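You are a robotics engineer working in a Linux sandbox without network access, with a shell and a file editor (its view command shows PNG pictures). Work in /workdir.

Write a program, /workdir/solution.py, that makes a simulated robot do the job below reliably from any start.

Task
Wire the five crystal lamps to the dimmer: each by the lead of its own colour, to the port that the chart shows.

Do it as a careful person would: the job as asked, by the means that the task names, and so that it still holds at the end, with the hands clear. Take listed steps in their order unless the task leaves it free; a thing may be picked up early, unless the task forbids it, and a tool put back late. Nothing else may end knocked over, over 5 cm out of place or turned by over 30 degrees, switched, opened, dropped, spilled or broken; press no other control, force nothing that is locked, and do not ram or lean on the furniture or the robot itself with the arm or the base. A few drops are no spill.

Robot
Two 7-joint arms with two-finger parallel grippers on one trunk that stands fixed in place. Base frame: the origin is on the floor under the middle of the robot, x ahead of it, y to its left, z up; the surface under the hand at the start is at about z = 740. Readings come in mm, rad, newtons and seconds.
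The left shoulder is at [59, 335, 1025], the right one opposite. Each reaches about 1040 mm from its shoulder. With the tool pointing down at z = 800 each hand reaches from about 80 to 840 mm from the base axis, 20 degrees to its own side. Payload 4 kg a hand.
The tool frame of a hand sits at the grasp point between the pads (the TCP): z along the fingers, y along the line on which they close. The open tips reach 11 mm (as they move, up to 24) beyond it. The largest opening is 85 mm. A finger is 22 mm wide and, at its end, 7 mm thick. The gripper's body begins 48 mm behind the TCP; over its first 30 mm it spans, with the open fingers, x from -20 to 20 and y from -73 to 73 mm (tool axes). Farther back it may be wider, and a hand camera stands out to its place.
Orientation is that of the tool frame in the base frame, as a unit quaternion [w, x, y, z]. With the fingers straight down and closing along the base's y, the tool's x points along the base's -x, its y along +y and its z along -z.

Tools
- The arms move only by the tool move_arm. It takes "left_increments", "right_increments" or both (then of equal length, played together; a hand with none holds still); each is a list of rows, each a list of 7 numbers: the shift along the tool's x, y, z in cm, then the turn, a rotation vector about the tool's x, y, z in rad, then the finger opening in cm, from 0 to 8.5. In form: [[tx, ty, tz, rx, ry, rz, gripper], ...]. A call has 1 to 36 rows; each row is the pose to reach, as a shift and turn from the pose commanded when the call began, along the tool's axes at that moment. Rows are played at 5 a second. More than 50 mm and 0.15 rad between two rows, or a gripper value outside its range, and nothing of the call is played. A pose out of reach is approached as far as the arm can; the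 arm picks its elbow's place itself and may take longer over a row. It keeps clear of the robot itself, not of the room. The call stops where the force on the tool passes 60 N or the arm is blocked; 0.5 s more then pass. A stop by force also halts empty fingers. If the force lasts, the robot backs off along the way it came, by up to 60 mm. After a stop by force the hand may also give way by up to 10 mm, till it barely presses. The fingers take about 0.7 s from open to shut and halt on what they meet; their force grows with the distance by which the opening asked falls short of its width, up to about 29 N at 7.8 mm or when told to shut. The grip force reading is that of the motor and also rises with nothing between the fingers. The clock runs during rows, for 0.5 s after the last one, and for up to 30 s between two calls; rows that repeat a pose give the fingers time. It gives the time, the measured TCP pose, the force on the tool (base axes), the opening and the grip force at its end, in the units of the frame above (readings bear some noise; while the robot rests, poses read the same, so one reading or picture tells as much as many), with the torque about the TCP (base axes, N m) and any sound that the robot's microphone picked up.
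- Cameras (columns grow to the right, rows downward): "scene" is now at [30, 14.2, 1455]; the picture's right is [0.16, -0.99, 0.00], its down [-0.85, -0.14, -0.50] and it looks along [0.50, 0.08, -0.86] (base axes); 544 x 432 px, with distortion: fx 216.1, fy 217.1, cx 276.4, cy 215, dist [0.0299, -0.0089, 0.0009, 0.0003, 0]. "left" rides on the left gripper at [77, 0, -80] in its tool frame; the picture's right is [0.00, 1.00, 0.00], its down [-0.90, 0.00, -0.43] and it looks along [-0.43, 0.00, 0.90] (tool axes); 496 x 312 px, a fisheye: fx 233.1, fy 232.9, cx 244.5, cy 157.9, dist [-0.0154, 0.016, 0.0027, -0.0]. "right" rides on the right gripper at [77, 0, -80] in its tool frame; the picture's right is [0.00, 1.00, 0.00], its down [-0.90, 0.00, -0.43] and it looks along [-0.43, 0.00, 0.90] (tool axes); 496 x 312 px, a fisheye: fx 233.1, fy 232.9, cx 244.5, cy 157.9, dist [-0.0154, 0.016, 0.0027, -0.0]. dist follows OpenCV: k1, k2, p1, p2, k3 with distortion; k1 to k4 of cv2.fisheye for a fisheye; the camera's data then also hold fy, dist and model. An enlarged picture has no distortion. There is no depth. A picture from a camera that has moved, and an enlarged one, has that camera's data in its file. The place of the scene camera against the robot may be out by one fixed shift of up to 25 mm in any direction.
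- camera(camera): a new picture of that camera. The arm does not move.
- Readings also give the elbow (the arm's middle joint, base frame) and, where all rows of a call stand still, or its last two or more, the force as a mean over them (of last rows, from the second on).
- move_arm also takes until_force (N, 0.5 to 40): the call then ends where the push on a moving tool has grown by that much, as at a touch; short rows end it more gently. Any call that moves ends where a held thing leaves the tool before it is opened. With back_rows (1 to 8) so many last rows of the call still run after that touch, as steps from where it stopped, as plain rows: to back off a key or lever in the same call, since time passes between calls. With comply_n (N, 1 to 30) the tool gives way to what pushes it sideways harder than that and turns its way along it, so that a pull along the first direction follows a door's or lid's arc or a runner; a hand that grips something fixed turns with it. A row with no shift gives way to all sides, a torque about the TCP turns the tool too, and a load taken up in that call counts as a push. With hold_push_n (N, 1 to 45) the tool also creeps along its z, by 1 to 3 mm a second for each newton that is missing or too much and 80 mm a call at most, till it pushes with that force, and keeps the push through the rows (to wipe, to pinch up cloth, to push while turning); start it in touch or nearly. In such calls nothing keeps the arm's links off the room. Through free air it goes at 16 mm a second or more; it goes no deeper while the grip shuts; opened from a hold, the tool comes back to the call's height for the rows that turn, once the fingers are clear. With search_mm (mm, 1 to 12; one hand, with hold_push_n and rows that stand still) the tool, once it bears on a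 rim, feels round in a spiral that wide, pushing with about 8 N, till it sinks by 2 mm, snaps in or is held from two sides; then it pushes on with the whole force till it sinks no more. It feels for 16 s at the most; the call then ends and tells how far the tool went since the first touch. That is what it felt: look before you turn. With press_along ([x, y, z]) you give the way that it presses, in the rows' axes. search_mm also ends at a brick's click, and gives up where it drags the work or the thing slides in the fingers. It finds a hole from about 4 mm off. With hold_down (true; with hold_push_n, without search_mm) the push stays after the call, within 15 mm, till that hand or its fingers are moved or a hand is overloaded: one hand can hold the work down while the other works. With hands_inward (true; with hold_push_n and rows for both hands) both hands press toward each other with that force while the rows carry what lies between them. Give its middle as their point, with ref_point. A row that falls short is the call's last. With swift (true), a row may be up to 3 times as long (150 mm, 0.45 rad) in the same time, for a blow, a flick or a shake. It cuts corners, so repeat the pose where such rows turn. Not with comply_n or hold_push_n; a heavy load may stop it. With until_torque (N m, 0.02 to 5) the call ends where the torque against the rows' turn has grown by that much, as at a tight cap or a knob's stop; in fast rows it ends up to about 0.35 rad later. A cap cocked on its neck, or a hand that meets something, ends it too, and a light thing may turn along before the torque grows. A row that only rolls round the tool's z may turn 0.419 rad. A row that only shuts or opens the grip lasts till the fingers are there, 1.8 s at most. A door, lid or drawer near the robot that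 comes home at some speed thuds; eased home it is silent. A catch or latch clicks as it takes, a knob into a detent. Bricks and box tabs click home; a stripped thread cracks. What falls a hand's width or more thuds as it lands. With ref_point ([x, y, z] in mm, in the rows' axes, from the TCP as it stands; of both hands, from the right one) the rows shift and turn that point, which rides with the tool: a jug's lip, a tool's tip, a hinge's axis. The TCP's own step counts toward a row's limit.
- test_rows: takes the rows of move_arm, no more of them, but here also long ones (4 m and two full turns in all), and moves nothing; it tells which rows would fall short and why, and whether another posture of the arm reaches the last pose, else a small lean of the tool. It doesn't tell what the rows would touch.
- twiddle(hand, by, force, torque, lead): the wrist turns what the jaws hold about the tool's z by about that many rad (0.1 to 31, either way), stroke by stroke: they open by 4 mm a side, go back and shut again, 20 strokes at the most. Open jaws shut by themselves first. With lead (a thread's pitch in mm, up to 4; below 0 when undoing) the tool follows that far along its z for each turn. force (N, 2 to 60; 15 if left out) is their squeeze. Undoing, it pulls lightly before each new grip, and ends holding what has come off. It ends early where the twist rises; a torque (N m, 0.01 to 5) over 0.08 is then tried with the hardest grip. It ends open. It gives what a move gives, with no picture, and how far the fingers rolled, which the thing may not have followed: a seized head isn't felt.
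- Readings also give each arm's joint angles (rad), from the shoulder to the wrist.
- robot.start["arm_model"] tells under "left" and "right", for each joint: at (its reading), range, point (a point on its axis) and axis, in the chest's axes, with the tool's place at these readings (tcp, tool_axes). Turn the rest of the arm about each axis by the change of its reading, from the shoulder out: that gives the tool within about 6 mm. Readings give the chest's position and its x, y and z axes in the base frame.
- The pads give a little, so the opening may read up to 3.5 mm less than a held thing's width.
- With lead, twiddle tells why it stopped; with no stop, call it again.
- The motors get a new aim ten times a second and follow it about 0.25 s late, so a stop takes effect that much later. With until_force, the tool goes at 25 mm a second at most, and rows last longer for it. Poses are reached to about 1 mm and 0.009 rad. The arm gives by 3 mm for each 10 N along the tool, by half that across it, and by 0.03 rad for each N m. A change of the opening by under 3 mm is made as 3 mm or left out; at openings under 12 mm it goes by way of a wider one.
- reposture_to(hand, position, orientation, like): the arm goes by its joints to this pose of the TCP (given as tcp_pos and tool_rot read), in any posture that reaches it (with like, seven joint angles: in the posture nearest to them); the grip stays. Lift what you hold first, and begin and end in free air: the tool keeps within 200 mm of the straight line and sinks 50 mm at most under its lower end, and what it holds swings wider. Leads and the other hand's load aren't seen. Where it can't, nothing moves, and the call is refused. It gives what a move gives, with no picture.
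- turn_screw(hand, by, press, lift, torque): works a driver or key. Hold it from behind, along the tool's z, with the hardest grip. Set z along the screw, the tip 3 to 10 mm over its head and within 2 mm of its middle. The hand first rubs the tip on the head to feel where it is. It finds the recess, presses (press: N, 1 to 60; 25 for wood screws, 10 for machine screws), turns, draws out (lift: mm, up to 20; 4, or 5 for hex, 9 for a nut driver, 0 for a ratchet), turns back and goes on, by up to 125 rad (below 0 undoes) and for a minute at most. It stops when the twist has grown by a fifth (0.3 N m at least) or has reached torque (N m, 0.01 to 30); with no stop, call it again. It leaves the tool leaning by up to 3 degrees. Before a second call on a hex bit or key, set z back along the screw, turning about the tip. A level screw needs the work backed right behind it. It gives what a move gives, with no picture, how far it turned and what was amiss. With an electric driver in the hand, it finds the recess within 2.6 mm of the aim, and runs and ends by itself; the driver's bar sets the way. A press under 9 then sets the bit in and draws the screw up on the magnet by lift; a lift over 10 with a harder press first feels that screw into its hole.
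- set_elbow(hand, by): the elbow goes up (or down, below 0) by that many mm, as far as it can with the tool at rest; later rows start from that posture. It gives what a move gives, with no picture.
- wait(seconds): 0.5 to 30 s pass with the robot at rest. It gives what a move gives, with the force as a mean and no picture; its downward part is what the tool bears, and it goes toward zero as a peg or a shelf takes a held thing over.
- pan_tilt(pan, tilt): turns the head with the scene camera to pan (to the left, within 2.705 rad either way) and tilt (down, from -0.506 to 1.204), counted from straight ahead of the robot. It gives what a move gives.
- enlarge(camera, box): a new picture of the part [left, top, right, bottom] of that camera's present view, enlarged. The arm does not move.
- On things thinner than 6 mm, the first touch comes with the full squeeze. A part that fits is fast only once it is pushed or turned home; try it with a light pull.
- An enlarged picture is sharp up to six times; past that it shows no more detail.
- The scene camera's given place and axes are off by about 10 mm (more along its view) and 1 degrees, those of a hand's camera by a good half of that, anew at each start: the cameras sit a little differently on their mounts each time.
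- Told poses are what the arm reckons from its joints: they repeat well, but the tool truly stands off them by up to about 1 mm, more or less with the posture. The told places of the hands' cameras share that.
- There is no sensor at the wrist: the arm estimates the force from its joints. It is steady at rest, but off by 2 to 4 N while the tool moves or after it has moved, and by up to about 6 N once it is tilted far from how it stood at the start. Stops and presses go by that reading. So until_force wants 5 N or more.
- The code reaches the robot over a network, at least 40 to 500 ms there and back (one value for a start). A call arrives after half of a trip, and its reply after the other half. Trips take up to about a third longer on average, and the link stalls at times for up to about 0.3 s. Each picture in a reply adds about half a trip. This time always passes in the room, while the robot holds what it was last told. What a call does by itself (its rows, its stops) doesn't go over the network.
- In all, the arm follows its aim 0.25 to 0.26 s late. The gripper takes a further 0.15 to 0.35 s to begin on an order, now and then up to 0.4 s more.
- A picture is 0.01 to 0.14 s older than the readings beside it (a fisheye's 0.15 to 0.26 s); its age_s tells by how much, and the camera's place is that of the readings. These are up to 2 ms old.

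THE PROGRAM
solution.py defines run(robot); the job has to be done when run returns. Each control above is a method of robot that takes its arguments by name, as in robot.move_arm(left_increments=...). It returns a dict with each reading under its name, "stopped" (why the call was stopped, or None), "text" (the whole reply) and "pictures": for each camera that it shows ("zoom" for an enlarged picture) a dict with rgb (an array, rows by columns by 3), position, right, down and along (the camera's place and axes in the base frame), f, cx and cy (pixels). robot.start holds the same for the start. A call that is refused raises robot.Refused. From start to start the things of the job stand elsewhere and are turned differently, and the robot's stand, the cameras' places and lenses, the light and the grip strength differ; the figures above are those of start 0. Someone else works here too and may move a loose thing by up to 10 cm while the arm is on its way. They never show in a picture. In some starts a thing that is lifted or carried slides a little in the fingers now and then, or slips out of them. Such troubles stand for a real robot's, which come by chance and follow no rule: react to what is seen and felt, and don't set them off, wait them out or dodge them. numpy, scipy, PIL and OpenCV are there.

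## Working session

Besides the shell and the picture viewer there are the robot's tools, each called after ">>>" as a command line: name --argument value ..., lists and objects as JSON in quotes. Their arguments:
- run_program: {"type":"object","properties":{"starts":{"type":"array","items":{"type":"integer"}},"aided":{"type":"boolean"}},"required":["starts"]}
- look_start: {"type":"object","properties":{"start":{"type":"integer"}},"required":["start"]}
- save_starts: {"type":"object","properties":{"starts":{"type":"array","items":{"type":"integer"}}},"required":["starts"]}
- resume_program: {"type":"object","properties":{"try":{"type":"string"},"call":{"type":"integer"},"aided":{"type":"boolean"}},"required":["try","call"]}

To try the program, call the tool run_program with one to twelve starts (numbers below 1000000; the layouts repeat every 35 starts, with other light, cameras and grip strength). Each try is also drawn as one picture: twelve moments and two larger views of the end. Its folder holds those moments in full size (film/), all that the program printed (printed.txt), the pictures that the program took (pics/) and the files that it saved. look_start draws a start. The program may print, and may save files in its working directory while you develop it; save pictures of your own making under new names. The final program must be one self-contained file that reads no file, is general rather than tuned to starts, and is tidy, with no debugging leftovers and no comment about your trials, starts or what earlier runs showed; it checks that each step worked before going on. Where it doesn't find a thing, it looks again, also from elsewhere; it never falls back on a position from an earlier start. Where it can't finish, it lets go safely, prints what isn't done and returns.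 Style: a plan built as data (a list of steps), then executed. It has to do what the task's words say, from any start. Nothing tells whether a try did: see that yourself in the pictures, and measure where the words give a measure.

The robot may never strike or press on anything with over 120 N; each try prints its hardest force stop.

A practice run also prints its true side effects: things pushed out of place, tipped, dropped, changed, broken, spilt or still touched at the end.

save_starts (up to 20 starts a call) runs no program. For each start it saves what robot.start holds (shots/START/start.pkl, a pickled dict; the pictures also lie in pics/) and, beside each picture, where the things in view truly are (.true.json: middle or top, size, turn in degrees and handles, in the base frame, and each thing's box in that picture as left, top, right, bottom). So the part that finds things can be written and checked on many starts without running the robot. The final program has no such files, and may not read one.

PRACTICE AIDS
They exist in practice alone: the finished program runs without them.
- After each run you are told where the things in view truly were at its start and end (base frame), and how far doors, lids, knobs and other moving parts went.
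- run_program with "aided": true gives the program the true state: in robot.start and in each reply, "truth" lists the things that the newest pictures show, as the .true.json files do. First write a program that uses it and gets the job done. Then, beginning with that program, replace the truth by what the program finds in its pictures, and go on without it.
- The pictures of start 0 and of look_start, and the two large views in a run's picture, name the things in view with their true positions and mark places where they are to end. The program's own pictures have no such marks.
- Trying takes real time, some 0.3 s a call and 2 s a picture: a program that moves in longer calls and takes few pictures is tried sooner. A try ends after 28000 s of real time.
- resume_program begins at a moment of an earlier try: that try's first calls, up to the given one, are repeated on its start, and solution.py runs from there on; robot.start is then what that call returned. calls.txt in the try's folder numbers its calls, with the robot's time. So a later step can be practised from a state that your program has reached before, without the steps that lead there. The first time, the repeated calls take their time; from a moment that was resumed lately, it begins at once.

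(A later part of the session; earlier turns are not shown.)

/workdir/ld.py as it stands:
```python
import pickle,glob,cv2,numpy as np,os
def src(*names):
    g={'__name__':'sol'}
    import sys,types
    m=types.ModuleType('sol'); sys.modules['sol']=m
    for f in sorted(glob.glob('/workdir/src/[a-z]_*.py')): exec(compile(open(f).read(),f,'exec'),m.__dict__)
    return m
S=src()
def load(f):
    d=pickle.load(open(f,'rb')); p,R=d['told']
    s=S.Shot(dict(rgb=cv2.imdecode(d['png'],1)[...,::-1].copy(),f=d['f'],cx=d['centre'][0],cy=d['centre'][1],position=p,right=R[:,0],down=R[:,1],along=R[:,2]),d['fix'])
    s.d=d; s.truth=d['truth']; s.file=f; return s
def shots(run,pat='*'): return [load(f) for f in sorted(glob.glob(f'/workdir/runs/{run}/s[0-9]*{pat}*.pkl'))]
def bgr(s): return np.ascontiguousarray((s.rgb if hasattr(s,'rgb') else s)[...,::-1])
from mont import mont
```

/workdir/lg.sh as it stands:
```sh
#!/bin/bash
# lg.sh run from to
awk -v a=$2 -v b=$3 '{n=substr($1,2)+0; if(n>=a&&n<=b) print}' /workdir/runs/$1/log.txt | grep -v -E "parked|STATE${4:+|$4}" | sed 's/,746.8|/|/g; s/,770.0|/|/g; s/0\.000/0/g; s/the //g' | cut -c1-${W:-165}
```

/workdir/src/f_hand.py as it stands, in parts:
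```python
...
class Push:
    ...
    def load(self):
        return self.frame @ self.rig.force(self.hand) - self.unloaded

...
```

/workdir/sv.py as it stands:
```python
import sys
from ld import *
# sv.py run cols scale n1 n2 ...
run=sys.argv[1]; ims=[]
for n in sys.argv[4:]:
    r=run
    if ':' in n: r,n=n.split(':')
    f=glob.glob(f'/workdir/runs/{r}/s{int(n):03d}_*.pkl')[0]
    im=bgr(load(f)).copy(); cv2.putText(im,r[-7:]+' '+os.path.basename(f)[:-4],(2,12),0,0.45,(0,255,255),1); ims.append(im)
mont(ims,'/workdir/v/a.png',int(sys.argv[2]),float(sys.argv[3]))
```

```bash
cd /workdir; python3 sm.py 044 bad 2>&1 | cut -c1-190 | awk '/^==/{n=0} {n++; if(n<=14) print}'
```

```text
== 044_start35 12 moves; peaks 11 8 10 5 11 13 9 12 8 6
c121 s44 or (458,140|-19) l0.1 !NOHOLE (605.5,38.3,770.0|-8.6) [[605.9 38.3  H =>2 10N
c220 s66 wh (466,-171|-77) r0.1 !NOHOLE (605.5,38.2,770.0|-8.6) [[606.8 38.5  H =>4 13N
c258 s74 gr (530,-1|9) opt[27.5,14,70] r0.1,light re(520,-46|-22) P2.3/20 P0.5/23 !NOHOLE (606.1,38.0,770.0|-8.6) [[607.4 38.6  H =>5 9N
c302 s82 gr (548,-117|9) fill0.82 opt[167.5,137.8,70] !DRAW green (548,-117|9) 47 <l0,cord,y0> (501,-124|6) (431,-124|0) cord 0.000 l0.1,cord w3.1
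c395 s106 bl (422,174|94) opt[129.2,14,70] l0.1,light re(448,109|22) P0.5/26 !NOHOLE (606.4,37.7,770.0|-8.6) [] H LU-3.8/-0.57 =>3 6N
c447 t856 !END []
== 044_start36 55 moves; peaks 14 18 18 14 20 19 13 8 16 10 14 20 16 18
c85 s36 gr (610,64|61) r0.1,y-0.2 H =>5 18N FAIL spot(637,21|0)
c127 s43 gr (636,18|28) r0.1 p3.4 r0.1,light p3.4 re(589,21|0) P3.7/18 P0.7/18 H =>5 18N FAIL spot(664,-91|0)
c182 s51 gr (664,-91|0) r0.1 p3.4 r0.1,light p3.4 re(664,-187|0) P2.6/20 P0.3/22 !NOHOLE (714.8,28.9,770.0|-7.5) [[716.4 -10.4 H =>5 14N FAIL spot(609,-178|0)
c237 s60 gr !MOVED dimmer (719.8,25.8,770.0|-4.8) (725.7, (609,-178|-0) r0.1 p3.4 r0.1,light p4.0 re(567,-158|0) P1.6/19 P0.7/25 !NOHOLE (725.7,21.6,770.0|-1.9) [[725.5 -14.7 H LU-1.0/-5.7 =
c292 s69 gr (626,-288|-16) r0.1 !NOHOLE (725.6,21.3,770.0|-0.9) [[729.3 -17.2 H =>5 19N
c338 s77 or (572,151|-11) l0.1 !NOHOLE (735.4,19.5,770.0|1.2) [[728.4 89.0 7 H =>2 13N
c422 s97 wh (602,-243|-28) r0.1 T0.80/30 !NOHOLE (732.1,17.0,770.0|4.3) [[733.7 16.0 7 H =>4 16N
c461 s105 wh (684,-20|32) opt[52.2,14,70] l0.1,light,y-0.4 !SNAG z786.2 F[0.10 0.70 -6.2] row 2 force !SNAG z793.3 F[-0.80 0.90 -8.4] row 2 force
c479 s110 wh (688,-20|24) opt[37,64,-50] !DRAW white (688,-20|24) 134 <r04,cord,y0> (604,-119|55) (527,-224|54) cord 0.000 !white cord does not lie free there
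c491 s115 wh (688,-21|24) opt[34.8,64,50] l0.17,y-0.4 p6.9 l0.17,light !SNAG z801.3 F[-2.4 1.3 -3.3] row 3 force !SNAG z806.9 F[0.50 -0.70 -4.4] row 3 force
c511 s121 wh (634,-66|39) fill0.48 !white plug could not be made out
c518 s125 wh !DRAW white (634,-73|-135) None None None None !white plug can't be got at
c523 s128 wh (699,-18|19) (697,-21|25) !DRAW white (697,-21|25) 314 <r0,cord,y0> (640,-63|34) (606,40|0) cord 75.8 !white cord does not lie free there
== 044_start41 13 moves; peaks 16 12 17 12 19 15 10 14 18 25
c58 s30 or (458,84|-37) opt[5,14,70] l0.1 p5.2 l0.1,light re(501,60|0) P3.0/25 P-0.4/26 !NOHOLE (623.3,-23.5,770.0|0.3) [[619.3 50.5  H =>2 16N
c139 s46 wh (426,-205|18) l0.1 LU-0.80/8.6 spot(451,-165|0) !white plug has shifted in fingers
c192 s60 wh (428,-236|-77) r0.1 !NOHOLE (621.0,-21.5,770.0|1.0) [[624.9 -23.2 H =>4 12N
c394 s102 bl (564,179|-1) !high [0.36 0.26 3.1] [-0.40 -1.1 5.3] None !fingers did not get down to table
c444 s113 bl (498,106|93) opt[107.5,14,70] l0.1,light p5.7 T0.80/30 re(562,84|22) P2.1/21 P0.0/24 !NOHOLE (624.3,-23.5,770.0|-0.0) [] H !AG[2.6 =>3 25N !MOVED dimmer (621.9,-20.5,770.0|0.6) 
c518 t1059 !END []
== 044_start43 13 moves; peaks 10 11 13 9 14 14 16 13 10 14
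c151 s51 wh (484,-263|-80) r0.1 !NOHOLE (608.9,-19.3,770.0|-0.0) [[607.5 -19. H =>4 9N
c190 s59 gr (540,49|-6) fill0.70 opt[150.5,305.8,70] !DRAW green (540,49|-6) 252 <l0,cord,y0> (495,53|-3) (341,164|-36) cord 7.2 l0.1,cord w3.2 !SNAG z800.8 F[3.9 -0.30 0.20] row 4 force
c210 s64 gr (541,43|-11) opt[5.5,14,170] r0.1 p4.0 r0.1,light p-6.9 re(546,-7|-11) P0.5/17 LU10.4/-5.7 spot(522,-91|0) !green plug has shifted in fingers
c286 s79 gr (523,-95|8) opt[67.5,14,70] r0.1,light !SNAG z819.1 F[1.7 0.40 -3.1] row 3 force
c301 s84 gr (527,-116|8) r0.1 !NOHOLE (621.7,-417.6,770.0|3.1) [] =>L 14N
c333 s92 or (458,71|-11) l0.1 T0.80/30 !NOHOLE (608.8,-18.8,770.0|0.3) [[608.6 -18.5 H =>2 16N
c431 s114 bl (482,122|84) opt[30,14,70] l0.1,light p4.0 T0.80/30 re(558,89|17) P3.5/25 P1.1/29 P0.6/35 !NOHOLE (608.6,-18.7,770.0|-0.4) [] H =>3 14N
c489 t980 !END []
== 044_start44 52 moves; peaks 18 12 22 20 12 24 12 12 11
c119 s43 or (626,172|12) l0.1 !NOHOLE (727.5,84.1,770.0|1.7) [[728.0 83.9 7 H =>2 22N
c313 s84 bl !DRAW blue (670,50|-60) 174 <l0,cord,y0> (577,155|-28) (416,103|5) cord 0.000 l0.1,cord w0.000 !blue lead was not gripped cleanly
c324 s88 bl !DRAW blue (670,50|-60) 224 <l0,cord,y0> (554,165|-30) (443,11|3) cord 0.000 l0.1,cord w0.000 !blue lead was not gripped cleanly
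c335 s92 bl (664,68|103) fill0.74 !DRAW blue (664,68|103) None None None None !blue plug can't be got at
c342 s96 bl (667,55|117) !DRAW blue (667,55|117) None None None None !blue plug can't be got at
c350 s100 bl (669,55|117) !DRAW blue (669,55|117) 122 <l0,cord,y0> (541,180|-43) (441,42|-9) cord 0.000 !blue cord does not lie free there
c361 s105 bl (668,55|117) !DRAW blue (668,55|117) 359 <l0,cord,y3> (533,200|-118) (468,0|-152) cord 26.8 l0.1,cord,y3.1 w2.9 !SNAG z801.0 F[4.7 2.2 -2.2] row 5 force
c380 s110 bl !DRAW blue (698,78|-52) 461 <l0,cord,y3> (606,146|-55) (565,175|-36) cord 171.2 !blue cord does not lie free there
c387 s114 bl !DRAW blue (698,78|-52) 653 <l0,cord,y3> (606,146|-57) (425,205|-23) cord 177.2 !blue cord does not lie free there
c394 s118 bl !DRAW blue (698,78|-52) 1033 <l0,cord,y0> (549,184|-23) (501,199|-18) cord 0.000 l0.1,cord w0.000 !blue lead was not gripped cleanly
c405 s122 bl !DRAW blue (698,78|-52) 1349 <l0,cord,y0> (548,182|-25) (500,198|-18) cord 0.000 l0.1,cord w0.000 !blue lead was not gripped cleanly
c416 s126 bl (503,181|159) fill0.51 !blue plug could not be made out
c423 s130 bl !DRAW blue (532,188|165) None None None None !blue plug can't be got at !STEP connect blue lead blue lead is not full
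== 044_start45 12 moves; peaks 18 18 14 19 16 13 13 14 13 14
c127 s44 or (556,132|12) l0.1 !NOHOLE (675.4,27.7,770.0|3.1) [[669.6 98.3 7 H =>2 14N
c231 s66 wh (533,-209|-89) opt[23.5,14,70] r0.1,light p8.0 sh-2.8 re(625,-177|-22) P0.5/18 !NOHOLE (675.0,26.6,770.0|4.4) [[677.1 27.9 7 H =>4 13N
c275 s74 pu (562,-191|-1) r0.1 T0.80/30 !NOHOLE (664.7,-127.6,770.0|-8.0) [] =>L 13N
c309 s82 pu (578,-88|-13) fill0.79 opt[153.2,183.5,70] !DRAW purple (578,-88|-13) 55 <l0,cord,y0> (522,-74|-7) (452,-74|-0) cord 0.000 l0.1,cord w3.6
c423 s108 bl (524,183|89) opt[59.2,14,70] l0.1,light T0.80/30 re(614,135|0) P2.5/20 P0.8/24 !NOHOLE (676.1,27.2,770.0|3.7) [] H =>3 14N
c479 t854 !END []
== 044_start46 28 moves; peaks 11 12 17 13 14 17 12 16 13 17
c58 s29 pu !MOVED? green (612.6,-516.5,770.0|-29.1) None (494,-273|11) r0.1 =>L 11N
c85 s36 pu !MOVED? green (612.6,-516.5,770.0|-29.1) None (466,-156|4) l0.1 H =>1 12N
c152 s50 gr !MOVED? green (611.2,-516.7,770.0|-29.5) None (536,-80|72) opt[82.5,14,70] r0.1,light,y-0.2 !SNAG z776.2 F[0.90 2.4 -0.90] row 1 held
c168 s55 gr !MOVED? green (611.2,-516.7,770.0|-29.5) None (535,-83|72) opt[113,72.2,10] !DRAW green (535,-83|72) 68 <r0,cord,y3> (519,-130|68) (452,-152|34) !right hand fell short of its pos
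c218 s66 or (430,-27|-34) l0.1 !NOHOLE (618.0,-128.4,770.0|1.8) [[618.6 -127 H =>2 14N
c318 s88 wh !right hand fell short of its pose
c326 s91 wh !MOVED? green (611.2,-516.7,770.0|-29.5) None !DRAW white (476,-371|-90) 97 <r0,cord,y0> (472,-324|-83) (457,-277|-72) !right hand fell short of its pose
c334 s94 wh !MOVED? green (611.2,-516.7,770.0|-29.5) None !right hand fell short of its pose
c342 s97 wh !MOVED? green (611.2,-516.7,770.0|-29.5) None !DRAW white (476,-371|-90) 112 <r0,cord,y0> (470,-301|-87) (455,-253|-72) !right hand fell short of its pose
c350 s100 wh !MOVED? green (611.2,-516.7,770.0|-29.5) None !right hand fell short of its pose
c358 s103 wh !MOVED? green (611.2,-516.7,770.0|-29.5) None !DRAW white (476,-371|-90) 137 <r0,cord,y0> (448,-196|-77) (433,-149|-72) !right hand fell short of its pose
c366 s106 wh !right hand fell short of its pose
c374 s109 wh !MOVED? green (611.2,-516.7,770.0|-29.5) None !DRAW white (476,-371|-82) 144 <r0,cord,y0> (446,-173|-89) (431,-125|-72) !right hand fell short of its pose
== 044_start47 12 moves; peaks 18 16 16 13 15 17 12 16 5 18
c58 s30 or (491,71|6) l0.1 !NOHOLE (649.1,22.3,770.0|-2.5) [[650.7 93.7  H =>2 18N
c309 s85 bl (539,167|77) l0.1 !NOHOLE (652.0,21.8,770.0|-3.2) [[650.7 -14.9 H =>3 16N
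c403 s106 wh (559,-203|-83) opt[65.5,14,70] r0.1,light p7.4 re(445,-146|-51) P0.8/24 !NOHOLE (651.7,21.2,770.0|-1.8) [] H =>4 18N
c459 t1024 !END []
== 044_start48 65 moves; peaks 15 8 12 20 14 17 15 6 7 15
c64 s30 pu !MOVED? green (610.7,-483.6,770.0|-11.0) None (500,-50|18) l0.1 H =>1 15N
c156 s51 gr !MOVED? green (610.4,-483.0,770.0|-11.0) None (531,-74|70) r0.1,y-0.2 H =>5 20N
c195 s58 or (482,44|-7) l0.1 !NOHOLE (603.8,-78.4,770.0|-7.0) [[606.0 -80. H =>2 14N
c264 s73 wh (524,-351|-38) r0.17 spot(543,-308|0) !right hand fell short of its pose
c283 s78 wh !MOVED? green (610.4,-483.0,770.0|-11.0) None (546,-309|-39) r0.17 p5.7 r0.17,light p4.6 re(555,-392|0) P0.2/20 spot(495,-308|0) !right hand fell short of its pose
c312 s84 wh !MOVED? green (610.4,-483.0,770.0|-11.0) None (496,-312|-37) r0.17 p4.6 r0.17,light p4.6 T0.80/30 re(543,-212|-5) P0.3/23 spot(411,-404|0) !right hand fell short of its pose
c341 s90 wh !MOVED? green (610.4,-483.0,770.0|-11.0) None !right hand fell short of its pose
c349 s93 wh !MOVED? green (610.4,-483.0,770.0|-11.0) None (401,-419|-60) r0.1 p-6.9 r0.1,light p-6.9 re(435,-452|0) P0.4/25 !NOHOLE (605.6,-80.1,770.0|-6.6) [[604.2 -80. H =>4 15N
c399 s102 wh !DRAW white (443,-393|-82) None None None None !white plug can't be got at
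c404 s105 wh !right hand fell short of its pose
c410 s108 wh !MOVED? green (610.4,-483.0,770.0|-11.0) None !DRAW white (443,-393|-82) None None None None !white plug can't be got at
c415 s111 wh !MOVED? green (610.4,-483.0,770.0|-11.0) None !right hand fell short of its pose
c421 s114 wh !MOVED? green (610.4,-483.0,770.0|-11.0) None !DRAW white (443,-393|-82) None None None None !white plug can't be got at
== 044_start49 80 moves; peaks 18 10 11 15 12 12 14 22 11
c91 s36 gr !MOVED? green (660.5,-522.0,770.0|-0.1) None (518,-115|77) r0.1,y-0.4 p-6.9 sh-8.4 r0.1,light p-6.3 sh-7.4 r0.1,light p-6.9 sh-8.2 re(605,-138|0) P3.9/23 P0.8/24 H LU4.8/1.1 =>5 1
c281 s73 bl !right hand fell short of its pose
c289 s76 bl !DRAW blue (472,134|-15) 38 <l0,cord,y0> (439,144|-17) (389,144|-0) cord 0.000 l0.1,cord w7.2 !blue lead was not gripped cleanly
c300 s80 bl (508,248|-18) l0.1 !NOHOLE (678.0,-113.3,770.0|-12.5) [[670.8 -1 H =>3 14N
c338 s88 bl !right hand fell short of its pose
c347 s91 bl !DRAW blue (433,-21|-105) 71 <r0,cord,y0> (443,13|-105) (377,34|-70) !right hand fell short of its pose
c355 s94 bl !right hand fell short of its pose
c363 s97 bl !DRAW blue (433,-21|-105) 102 <r0,cord,y0> (449,36|-108) (408,93|-74) !right hand fell short of its pose
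c371 s100 bl !right hand fell short of its pose
c379 s103 bl !DRAW blue (433,-21|-105) 122 <r0,cord,y0> (460,57|-127) (460,107|-93) !right hand fell short of its pose
c387 s106 bl !right hand fell short of its pose
c395 s109 bl !DRAW blue (433,-21|-105) 196 <l0,cord,y0> (583,100|140) (549,-4|105) cord 0.000 l0.1,cord w2.7
c409 s113 bl !right hand fell short of its pose
== 044_start50 12 moves; peaks 17 11 15 14 7 16 14 17 15 12
c130 s44 or (507,81|18) l0.1 !NOHOLE (599.0,-12.5,770.0|4.9) [[598.9 -12.6 H =>2 15N
c227 s66 wh (471,-218|-64) r0.1 !NOHOLE (599.3,-12.6,770.0|4.9) [[605.6 -84.2 H =>4 16N
c336 s88 bl (547,308|-22) opt[1.5,14,70] !high [1.9 0.21 19.0] [-0.20 -0.60 6.6] stopp !fingers did not get down to table
c391 s104 bl (457,113|86) opt[86.8,14,70] l0.1,light p4.6 T0.80/30 re(527,82|22) P0.3/18 !NOHOLE (601.1,-13.4,770.0|4.9) [] H =>3 12N
c444 t841 !END []
== 044_start53 14 moves; peaks 10 12 13 10 14 13 13 5 9 12
c151 s51 gr (495,9|84) fill0.81 opt[168.5,169.2,70] !DRAW green (495,9|84) 196 <r0,cord,y3> (478,-144|89) (438,-268|72) cord 0.000 r0.1,cord,y3.1 w2.3
c202 s63 or (520,-201|-34) fill0.80 opt[155,139.2,70] !DRAW orange (520,-201|-34) 382 <l0,cord,y0> (359,-132|-4) (447,-11|-38) cord 0.000 l0.1,cord w2.8
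c300 s83 bl (464,246|-14) fill0.78 opt[188,189.5,70] !DRAW blue (464,246|-14) 48 <l0,cord,y0> (419,258|-12) (349,258|-0) cord 0.000 l0.1,cord w3.2
c320 s88 bl (397,257|0) r0.1 !NOHOLE (667.5,-306.6,770.0|0.0) [] !NOHOLE (667.5,-306.6,770.0|0.0) [] =>L 13N
c355 s97 bl (436,40|97) l0.1 !NOHOLE (614.8,-29.1,770.0|0.3) [[614.8 -64.7 H =>3 5N
c407 s110 wh (594,-441|-60) opt[1,14,70] r0.1,y-0.4 T0.60/30 !NOHOLE (614.6,-29.2,770.0|0.3) [] H =>4 9N
c484 t930 !END []
```

>>> save_starts --starts '[46,48,49,44,35,47]'

```text
shots/46: start.pkl, pics/000_scene.true.json, pics/000_right.true.json, pics/000_left.true.json
shots/48: start.pkl, pics/000_scene.true.json, pics/000_right.true.json, pics/000_left.true.json
shots/49: start.pkl, pics/000_scene.true.json, pics/000_right.true.json, pics/000_left.true.json
shots/44: start.pkl, pics/000_scene.true.json, pics/000_right.true.json, pics/000_left.true.json
shots/35: start.pkl, pics/000_scene.true.json, pics/000_right.true.json, pics/000_left.true.json
shots/47: start.pkl, pics/000_scene.true.json, pics/000_right.true.json, pics/000_left.true.json
```

```bash
cd /workdir; python3 - <<'EOF'
import pickle,glob,numpy as np
np.set_printoptions(precision=2,suppress=True,linewidth=150)
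for d in sorted(glob.glob('shots/*/start.pkl'),key=lambda p:int(p.split('/')[1])):
    s=pickle.load(open(d,'rb'))
    print(d.split('/')[1], np.array(s['right_joint angles']), np.array(s['right_tcp_pos']).round(), np.array(s['right_elbow']).round(), '|', np.array(s['left_joint angles']))
print(s['arm_model']['right']['range'], s['arm_model']['left']['range'])
EOF
W=200 ./lg.sh 044_start48 264 284 "  to " | sed 's/chest.*//'
```

```text
0 [-0.41  0.56 -1.09  1.43  0.5   1.44  2.45] [ 496. -221. 1038.] [ 259. -424. 1384.] | [-0.14  0.46 -0.64  1.45  0.28  1.32  2.62]
1 [-0.24  0.33 -0.91  1.44  0.26  1.5   2.48] [ 427. -170. 1096.] [ 184. -368. 1425.] | [-0.55  0.47 -1.15  1.39  0.43  1.55  2.58]
2 [-0.02  0.56 -0.68  1.33  0.35  1.36  2.49] [ 522. -150. 1010.] [ 282. -342. 1382.] | [-0.79  0.42 -1.26  1.49  0.4   1.52  2.67]
3 [-0.7   0.52 -1.35  1.43  0.51  1.58  2.53] [ 463. -285. 1091.] [ 208. -470. 1393.] | [ 0.24  0.33 -0.39  1.31  0.12  1.53  2.53]
4 [-0.38  0.57 -1.09  1.41  0.5   1.45  2.44] [ 500. -215. 1040.] [ 263. -421. 1382.] | [-0.01  0.21 -0.49  1.43  0.1   1.52  2.66]
5 [-0.29  0.53 -0.97  1.36  0.44  1.46  2.49] [ 504. -204. 1050.] [ 258. -399. 1389.] | [-0.12  0.35 -0.44  1.54  0.15  1.28  2.81]
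6 [-0.55  0.59 -1.28  1.46  0.56  1.5   2.43] [ 483. -249. 1049.] [ 250. -459. 1378.] | [ 0.15  0.28 -0.41  1.36  0.11  1.53  2.58]
7 [-0.62  0.58 -1.26  1.57  0.56  1.4   2.45] [ 474. -266. 1022.] [ 238. -468. 1381.] | [ 0.11  0.35 -0.55  1.43  0.18  1.41  2.48]
8 [-0.64  0.34 -1.3   1.54  0.33  1.51  2.47] [ 405. -218. 1097.] [ 163. -418. 1423.] | [ 0.13  0.35 -0.5   1.5   0.17  1.34  2.5 ]
9 [ 0.18  0.37 -0.5   1.38  0.18  1.44  2.46] [ 446. -109. 1068.] [ 208. -310. 1418.] | [-0.17  0.31 -0.44  1.53  0.14  1.33  2.85]
10 [ 0.13  0.39 -0.57  1.47  0.21  1.34  2.43] [ 446. -112. 1036.] [ 217. -317. 1415.] | [-0.37  0.41 -0.82  1.48  0.3   1.39  2.67]
11 [-0.79  0.53 -1.43  1.47  0.52  1.59  2.54] [ 452. -301. 1092.] [ 197. -485. 1392.] | [ 0.16  0.61 -0.53  1.22  0.3   1.39  2.47]
12 [ 0.18  0.36 -0.48  1.37  0.17  1.45  2.48] [ 447. -112. 1076.] [ 203. -309. 1420.] | [-0.16  0.22 -0.65  1.52  0.13  1.45  2.64]
13 [-0.45  0.49 -1.03  1.46  0.41  1.42  2.56] [ 486. -244. 1046.] [ 229. -421. 1399.] | [ 0.42  0.4  -0.27  1.21  0.1   1.54  2.48]
14 [-0.79  0.58 -1.34  1.5   0.57  1.5   2.59] [ 478. -328. 1053.] [ 213. -498. 1379.] | [ 0.14  0.61 -0.57  1.22  0.32  1.4   2.47]
15 [-0.2   0.33 -0.86  1.48  0.25  1.45  2.47] [ 430. -165. 1078.] [ 189. -364. 1424.] | [ 0.02  0.21 -0.43  1.55  0.09  1.4   2.68]
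16 [-0.73  0.68 -1.48  1.6   0.67  1.49  2.36] [ 463. -285. 1025.] [ 245. -511. 1357.] | [-0.07  0.46 -0.56  1.41  0.24  1.34  2.64]
17 [ 0.1   0.33 -0.55  1.36  0.17  1.5   2.5 ] [ 441. -130. 1093.] [ 193. -323. 1424.] | [ 0.02  0.25 -0.48  1.55  0.12  1.37  2.62]
18 [-0.5   0.51 -1.12  1.44  0.46  1.47  2.52] [ 484. -247. 1057.] [ 231. -433. 1395.] | [-0.11  0.45 -0.62  1.36  0.26  1.42  2.63]
19 [-0.49  0.32 -1.12  1.54  0.29  1.46  2.49] [ 413. -203. 1084.] [ 167. -397. 1426.] | [-0.02  0.51 -0.61  1.33  0.29  1.38  2.56]
35 [-0.37  0.54 -1.03  1.43  0.47  1.43  2.48] [ 497. -219. 1036.] [ 255. -416. 1388.] | [-0.64  0.45 -1.17  1.47  0.41  1.49  2.62]
44 [ 0.35  0.38 -0.32  1.28  0.12  1.5   2.49] [ 451.  -87. 1084.] [ 207. -283. 1416.] | [-0.7   0.48 -1.22  1.57  0.46  1.41  2.59]
46 [ 0.78  0.35  1.31  1.6  -0.35  1.45 -2.58] [ 444. -390. 1068.] [ 176. -230. 1417.] | [ 0.17  0.61 -0.55  1.18  0.3   1.43  2.47]
47 [-0.01  0.34 -0.66  1.49  0.21  1.38  2.48] [ 438. -142. 1057.] [ 197. -338. 1423.] | [-0.15  0.31 -0.43  1.5   0.13  1.36  2.85]
48 [ 0.51  0.45  0.89  1.5  -0.35  1.36 -2.73] [ 510. -364. 1024.] [ 227. -246. 1402.] | [ 0.19  0.35 -0.47  1.37  0.16  1.46  2.49]
49 [ 0.59  0.45  1.17  1.38 -0.41  1.58 -2.6 ] [ 495. -390. 1093.] [ 221. -234. 1402.] | [ 0.3   0.38 -0.38  1.29  0.14  1.5   2.47]
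[[-3.05433, 3.05433], [-2.19911, 2.19911], [-3.05433, 3.05433], [0.03491, 2.53073], [-3.05433, 3.05433], [-2.04204, 2.04204], [-3.05433, 3.05433]] [[-3.05433, 3.05433], [-2.19911, 2.19911], [-3.05433, 3.05433], [0.03491, 2.53073], [-3.05433, 3.05433], [-2.04204, 2.04204], [-3.05433, 3.05433]]
c269 s76 t481 loose white [(525.6,-356.1|-37.5) (453.6,-448.1|-37.5)]
c271 s77 t485 examine white <r0.17,firm,y0.0> head (525.6,-356.1|-37.5) fine (524.0,-351.5|-38.4) 0.91 [T [-0.31 0.35 0.20] -0.60 90]
c271 s77 t485   options [0 14.0 70]
c274 s77 t492   shut <r0.17,firm,y0.0> 13.7 [1.4 -0.40 4.3] [-0.43 0.12 1.2]
c275 s78 t492   hold 13.7 0 -0 -1.7 [T [-0.09 0.22 0.20] 0.18 90]
c278 s78 t510   short right [-27.7 -154.1 -17.8] [0.40 0.20 0.50] rad) right joints allow a turn about tool's z of: [0.0, -6.109] 
c279 s78 t511   short right [-27.1 -144.6 -16.9] [0.20 -0.30 0] rad) right joints allow a turn about tool's z of: [0.0, -6.109] 
c280 s78 t512   short right [-27.3 -141.8 -17.4] [-0.70 -0.50 0] rad) right joints allow a turn about tool's z of: [0.0, -6.109] 
c280 s78 t512   spot (543.6,-308.1|0.0)
c280 s78 t512   lower (543.6,-308.1|0.0) [-0.70 -0.50 0]
c283 s78 t528 TROUBLE right hand fell short of its pose
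```

```bash
cd /workdir; python3 sm.py 044 2>&1 | cut -c1-200 | awk '/^==/{p=($2=="044_start44"); n=0} {n++; if(p&&n<=12) print}'; W=150 ./lg.sh 044_start44 660 675 "  to " | sed 's/chest.*//'; cat ov.py; grep -n STATE runs/044_start44/log.txt | head -14 | tr '\n' ' '
```

```text
== 044_start44 52 moves; peaks 18 12 22 20 12 24 12 12 11
c56 s29 pu (658,-176|5) r0.1 =>L 18N
c85 s36 pu (646,-58|1) l0.1 H =>1 12N
c119 s43 or (626,172|12) l0.1 !NOHOLE (727.5,84.1,770.0|1.7) [[728.0 83.9 7 H =>2 22N
c159 s51 or (604,287|29) l0.1 =>L 20N
c190 s58 gr (653,89|4) r0.1 T0.80/30 H =>5 12N
c230 s65 gr (664,-27|6) r0.1 =>L 24N
c263 s72 bl (667,356|3) l0.1 T0.80/30 spot(659,73|0)
c279 s77 bl (666,472|58) l0.1 H =>3 12N
c313 s84 bl !DRAW blue (670,50|-60) 174 <l0,cord,y0> (577,155|-28) (416,103|5) cord 0.000 l0.1,cord w0.000 !blue lead was not gripped cleanly
c324 s88 bl !DRAW blue (670,50|-60) 224 <l0,cord,y0> (554,165|-30) (443,11|3) cord 0.000 l0.1,cord w0.000 !blue lead was not gripped cleanly
c335 s92 bl (664,68|103) fill0.74 !DRAW blue (664,68|103) None None None None !blue plug can't be got at
c660 s219 t1449 examine blue <l0.1,firm,y0.0> head (524.1,175.4|152.6) fine (564.2,165.8|-34.5) 0.55 [T [172.6 -2.4 2.2] -166.5 83]
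c662 s220 t1456 examine blue <l0.1,firm,y0.0> head (564.2,165.8|-34.5) fine (569.8,161.4|-23.1) 0.51 [T [161.8 -34.7 2.2] -177.9 83]
c662 s220 t1456 TROUBLE blue plug could not be made out
c662 s220 t1456 STEP connect blue lead blue lead is not fully plugged in
c670 s226 t1466 loose blue [(523.8,175.6|151.5)]
c671 s226 t1471   short left [-99.1 205.3 117.4] [-0.50 0.50 0] 1441.2] left joints allow a turn about tool's z of: [6.283, 0.0] 
c672 s226 t1472   short left [-99.9 204.9 116.4] [0.60 -0.50 0.80] 1441.2] left joints allow a turn about tool's z of: [6.283, 0.0] 
c673 s226 t1473   short left [-99.7 205.1 115.2] [0.50 -2.6 0.20] 1441.2] left joints allow a turn about tool's z of: [6.283, 0.0] 
c673 s226 t1473 TROUBLE left hand fell short of its pose
import sys
from ld import *
import importlib.util
# ov.py run cols n1 n2 ... : level maps from the three tiles that END at shot n
spec=importlib.util.spec_from_file_location('S','/workdir/solution.py'); S=importlib.util.module_from_spec(spec); sys.modules['S']=S; spec.loader.exec_module(S)
run=sys.argv[1]; ims=[]
for n in sys.argv[3:]:
    r=run
    if ':' in n: r,n=n.split(':')
    fs=[glob.glob(f'/workdir/runs/{r}/s{int(n)+k:03d}_*.pkl')[0] for k in (1,2,3)]
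    shots=[]
    for f in fs:
        d=pickle.load(open(f,'rb')); s=S.Shot.__new__(S.Shot); s.rgb=cv2.imdecode(d['png'],1)[...,::-1].copy(); s.f=d['f']; s.centre=d['centre']; s.told=d['told']; s.correct(d['fix']); shots.append(s)
    m=S.Map.level(shots,np.array([0,0,S.PLUG_Z]),(260,860),(-560,500),cell=1.4)
    im=np.ascontiguousarray(np.clip(m.rgb,0,255).astype(np.uint8)[::-1,::-1,::-1]); cv2.putText(im,f'{r[-7:]} s{n}',(2,14),0,0.5,(0,0,255),1); ims.append(im)
mont(ims,'/workdir/v/a.png',int(sys.argv[2]),1.0)
7:c56 s29 t75 STATE purple 29:c85 s36 t126 STATE purple 52:c119 s43 t200 STATE orange 81:c159 s51 t277 STATE orange 103:c190 s58 t336 STATE green 133:c230 s65 t410 STATE green 157:c263 s72 t478 STATE blue 166:c279 s77 t525 STATE blue 189:c313 s84 t605 STATE blue 195:c324 s88 t631 STATE blue 201:c335 s92 t658 STATE blue 206:c342 s96 t678 STATE blue 212:c350 s100 t696 STATE blue 218:c361 s105 t730 STATE blue 
```

```bash
cd /workdir; W=130 ./lg.sh 044_start36 90 125 "parked" | sed 's/chest.*//'
```

```text
c90 s39 t136 loose green [(610.8,64.7|60.0)]
c92 s40 t140 examine green <r0.1,firm,y-0.2> head (610.8,64.7|60.0) fine (610.0,64.2|61.7) 0.92 [T [0.69 0.33 0.20] 0.26 90]
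c92 s40 t140   options [0 14.0 70]
c95 s40 t147   shut <r0.1,firm,y-0.2> 13.6 [-0.80 1.2 2.5] [1.3 1.00 1.4]
c96 s41 t147   hold 13.6 0 -2.2 -0 [T [-1.2 0.19 0.20] -0.61 90]
c99 s41 t156   sight green lead in port 5 90 28.0 -30.0 41.8
c100 s42 t156   hole 5 [0.34 -0.032 0] [-10.3 -10.3] [T [[lamp dimmer [765.0 23.0 774.0] -10.0]]]
c102 s42 t162   holder left 5 91.5
c104 s42 t168   touched [0.80 0.16 0.21] [1.7 -1.0 -1.7]
c105 s42 t170   HELD True [0.80 0.06 0.21] [-3.4 2.4 14.3]
c106 s43 t170   hold 13.2 0 1.6 -0.57 [T [0.53 0.38 -0.37] 0.18 90]
c106 s43 t170   lined [[0.62 0.49 0] [0.35 37.1 0]] [0.40 -0.80 0.10]
c107 s43 t171    to [-13.0 0 0.30] [-13.6 -0.23 0.37] [-0.45 -0.89 -2.3] 
c108 s43 t172    to [-8.0 0 0.30] [-8.1 -0.037 1.4] [0.13 0.94 0.40] 
c109 s43 t173    to [-6.5 0 0.30] [-7.5 0.27 0.87] [-1.9 0.47 0.30] 
c110 s43 t174    to [-5.0 0 0.30] [-6.6 0.64 0.97] [-3.3 0.51 0.30] 
c111 s43 t175    to [-3.5 0 0.30] [-6.4 0.68 0.77] [-6.5 -0.98 0.30] 
c112 s43 t179    to [0.14 0 0.60] [-3.8 0.22 -0.029] [-6.9 -2.1 1.1] 
c113 s43 t179    to [1.4 -1.0 -0.33] [-3.6 0.06 0.27] [-8.7 -2.1 4.6] 
c114 s43 t180    to [2.7 -2.1 1.5] [-3.5 -0.022 0.37] [-9.0 -0.51 1.9] 
c115 s43 t181    to [4.0 -2.3 1.4] [-3.4 -0.004 0.47] [-10.8 -1.2 2.6] 
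c116 s43 t182    to [5.3 -2.9 1.8] [-3.3 -0.08 0.47] [-12.1 -0.88 2.8] 
c117 s43 t183    to [6.6 -3.4 2.4] [-2.8 -0.41 0.37] [-12.7 -0.07 2.9] 
c118 s43 t184    to [16.6 -3.4 2.1] [5.6 -3.1 0.57] [-18.2 -4.9 5.1] 
c120 s43 t185    to [-0.98 -3.2 0.37] [1.3 -3.5 0.47] [2.1 1.3 0.70] 
c121 s43 t186    to [-14.5 -3.2 0.37] [-14.3 -2.9 1.5] [0.53 1.0 1.6] 
c121 s43 t186   RESULT green lead in port 5 right False depth -14.3 stuck False roll 0.20
c122 s43 t187    to [-23.0 0 0] [-22.3 -0.07 0.37] [0.81 1.7 2.0] 
c124 s43 t192   spot (637.2,21.1|0.0)
c124 s43 t192   lower (637.2,21.1|0.0) [1.2 -0.80 -0.70]
```

```bash
cd /workdir; python3 ov.py 044_start44 2 72 77 84 110 044_start36:97 044_start36:105
```

```text
(no output)
```

View /workdir/v/a.png

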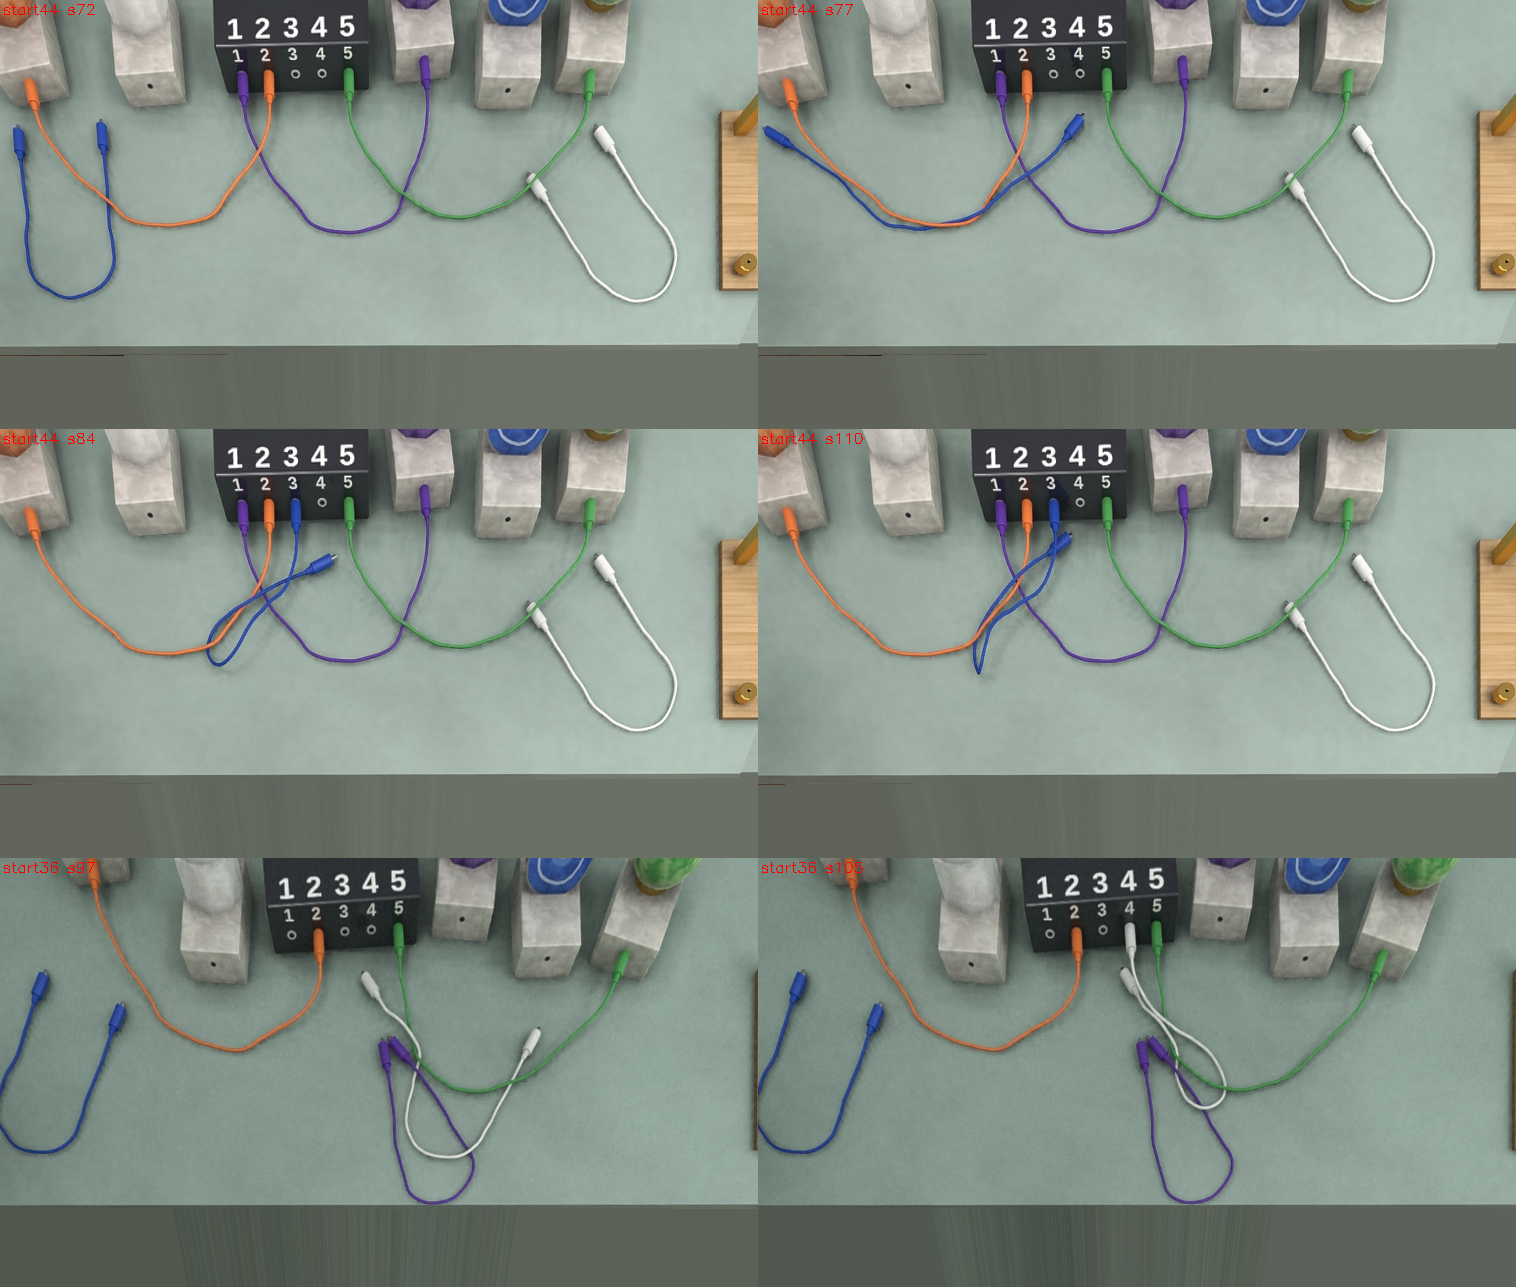

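```bash
cd /workdir; python3 sv.py 044_start44 3 1.0 88 92 104 109 122 126; W=170 ./lg.sh 044_start44 313 380 "  to " | sed 's/chest.*//'
```

```text
c318 s87 t618 loose blue [(670.8,50.3|-60.0)]
c318 s87 t618 DRAW blue (670.8,50.3|-60.0) 174.6 <l0.1,cord,y0.0> (577.8,155.8|-28.5) (416.1,103.3|5.9)
c320 s88 t622   cord (563.4,129.4|-29.7) 0
c323 s88 t630   shut <l0.1,cord,y0.0> 0 [-0.80 0.60 2.7] [-0.13 -0.25 0.92]
c324 s88 t631 TROUBLE blue lead was not gripped cleanly
c329 s91 t645 loose blue [(670.8,50.3|-60.0)]
c329 s91 t645 DRAW blue (670.8,50.3|-60.0) 224.3 <l0.1,cord,y0.0> (554.9,165.5|-30.8) (443.2,11.8|3.6)
c331 s92 t649   cord (542.8,145.1|-47.9) 0
c334 s92 t657   shut <l0.1,cord,y0.0> 0 [-0.30 -0.50 3.4] [0.037 -0.09 0.92]
c335 s92 t658 TROUBLE blue lead was not gripped cleanly
c340 s95 t672 loose blue [(650.8,92.3|-37.5)]
c342 s96 t678 examine blue <r0.17,firm,y0.4> head (650.8,92.3|-37.5) fine (664.5,68.2|103.2) 0.74 [T [-18.0 -1.4 0.20] 14.8 90]
c342 s96 t678 DRAW blue (664.5,68.2|103.2) None None None None
c342 s96 t678 TROUBLE blue plug can't be got at
c347 s99 t689 loose blue [(650.8,92.3|-37.5)]
c348 s99 t695   short right [2.3 -1.7 -3.3] [-0.40 1.0 -3.1] 84.1] right joints allow a turn about tool's z of: [5.236, -1.047] 
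c350 s100 t696 examine blue <r0.17,firm,y0.4> head (650.8,92.3|-37.5) fine (667.8,55.4|117.4) 0.85 [T [-4.9 0.11 0.20] 0.61 90]
c350 s100 t696 DRAW blue (667.8,55.4|117.4) None None None None
c350 s100 t696 TROUBLE blue plug can't be got at
c355 s103 t708 loose blue [(650.8,92.3|-37.5)]
c357 s104 t714 examine blue <r0.17,firm,y0.4> head (650.8,92.3|-37.5) fine (669.6,55.4|117.7) 0.86 [T [-4.1 1.7 0.20] 0.28 90]
c357 s104 t714 DRAW blue (669.6,55.4|117.7) 122.7 <l0.1,cord,y0.0> (541.1,180.1|-43.9) (441.2,42.5|-9.5)
c361 s105 t730   cord (527.3,165.7|-71.7) 0
c361 s105 t730 TROUBLE blue cord does not lie free there
c366 s108 t741 loose blue [(650.8,92.3|-37.5)]
c368 s109 t746 examine blue <r0.17,firm,y0.4> head (650.8,92.3|-37.5) fine (668.9,55.8|117.6) 0.85 [T [-4.7 1.3 0.20] 0.37 90]
c368 s109 t746 DRAW blue (668.9,55.8|117.6) 359.2 <l0.1,cord,y3.1> (533.5,200.3|-118.0) (468.6,0.6|-152.4)
c372 s110 t762   cord (529.8,202.3|-144.9) 26.8
c375 s110 t769   shut <l0.1,cord,y3.1> 2.9 [0 0.50 4.0] [0.56 -0.09 0.92]
c376 s110 t771   lower (468.6,0.6|-152.4) [-0.10 -0.40 0.80]
c377 s110 t778   SNAG left [485.4 49.1 801.0] [4.7 2.2 -2.2] stopped in row 5 (left hand): force on tool changed by
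c377 s110 t778   lower (529.8,202.3|-144.9) [4.7 2.2 -2.2]
```

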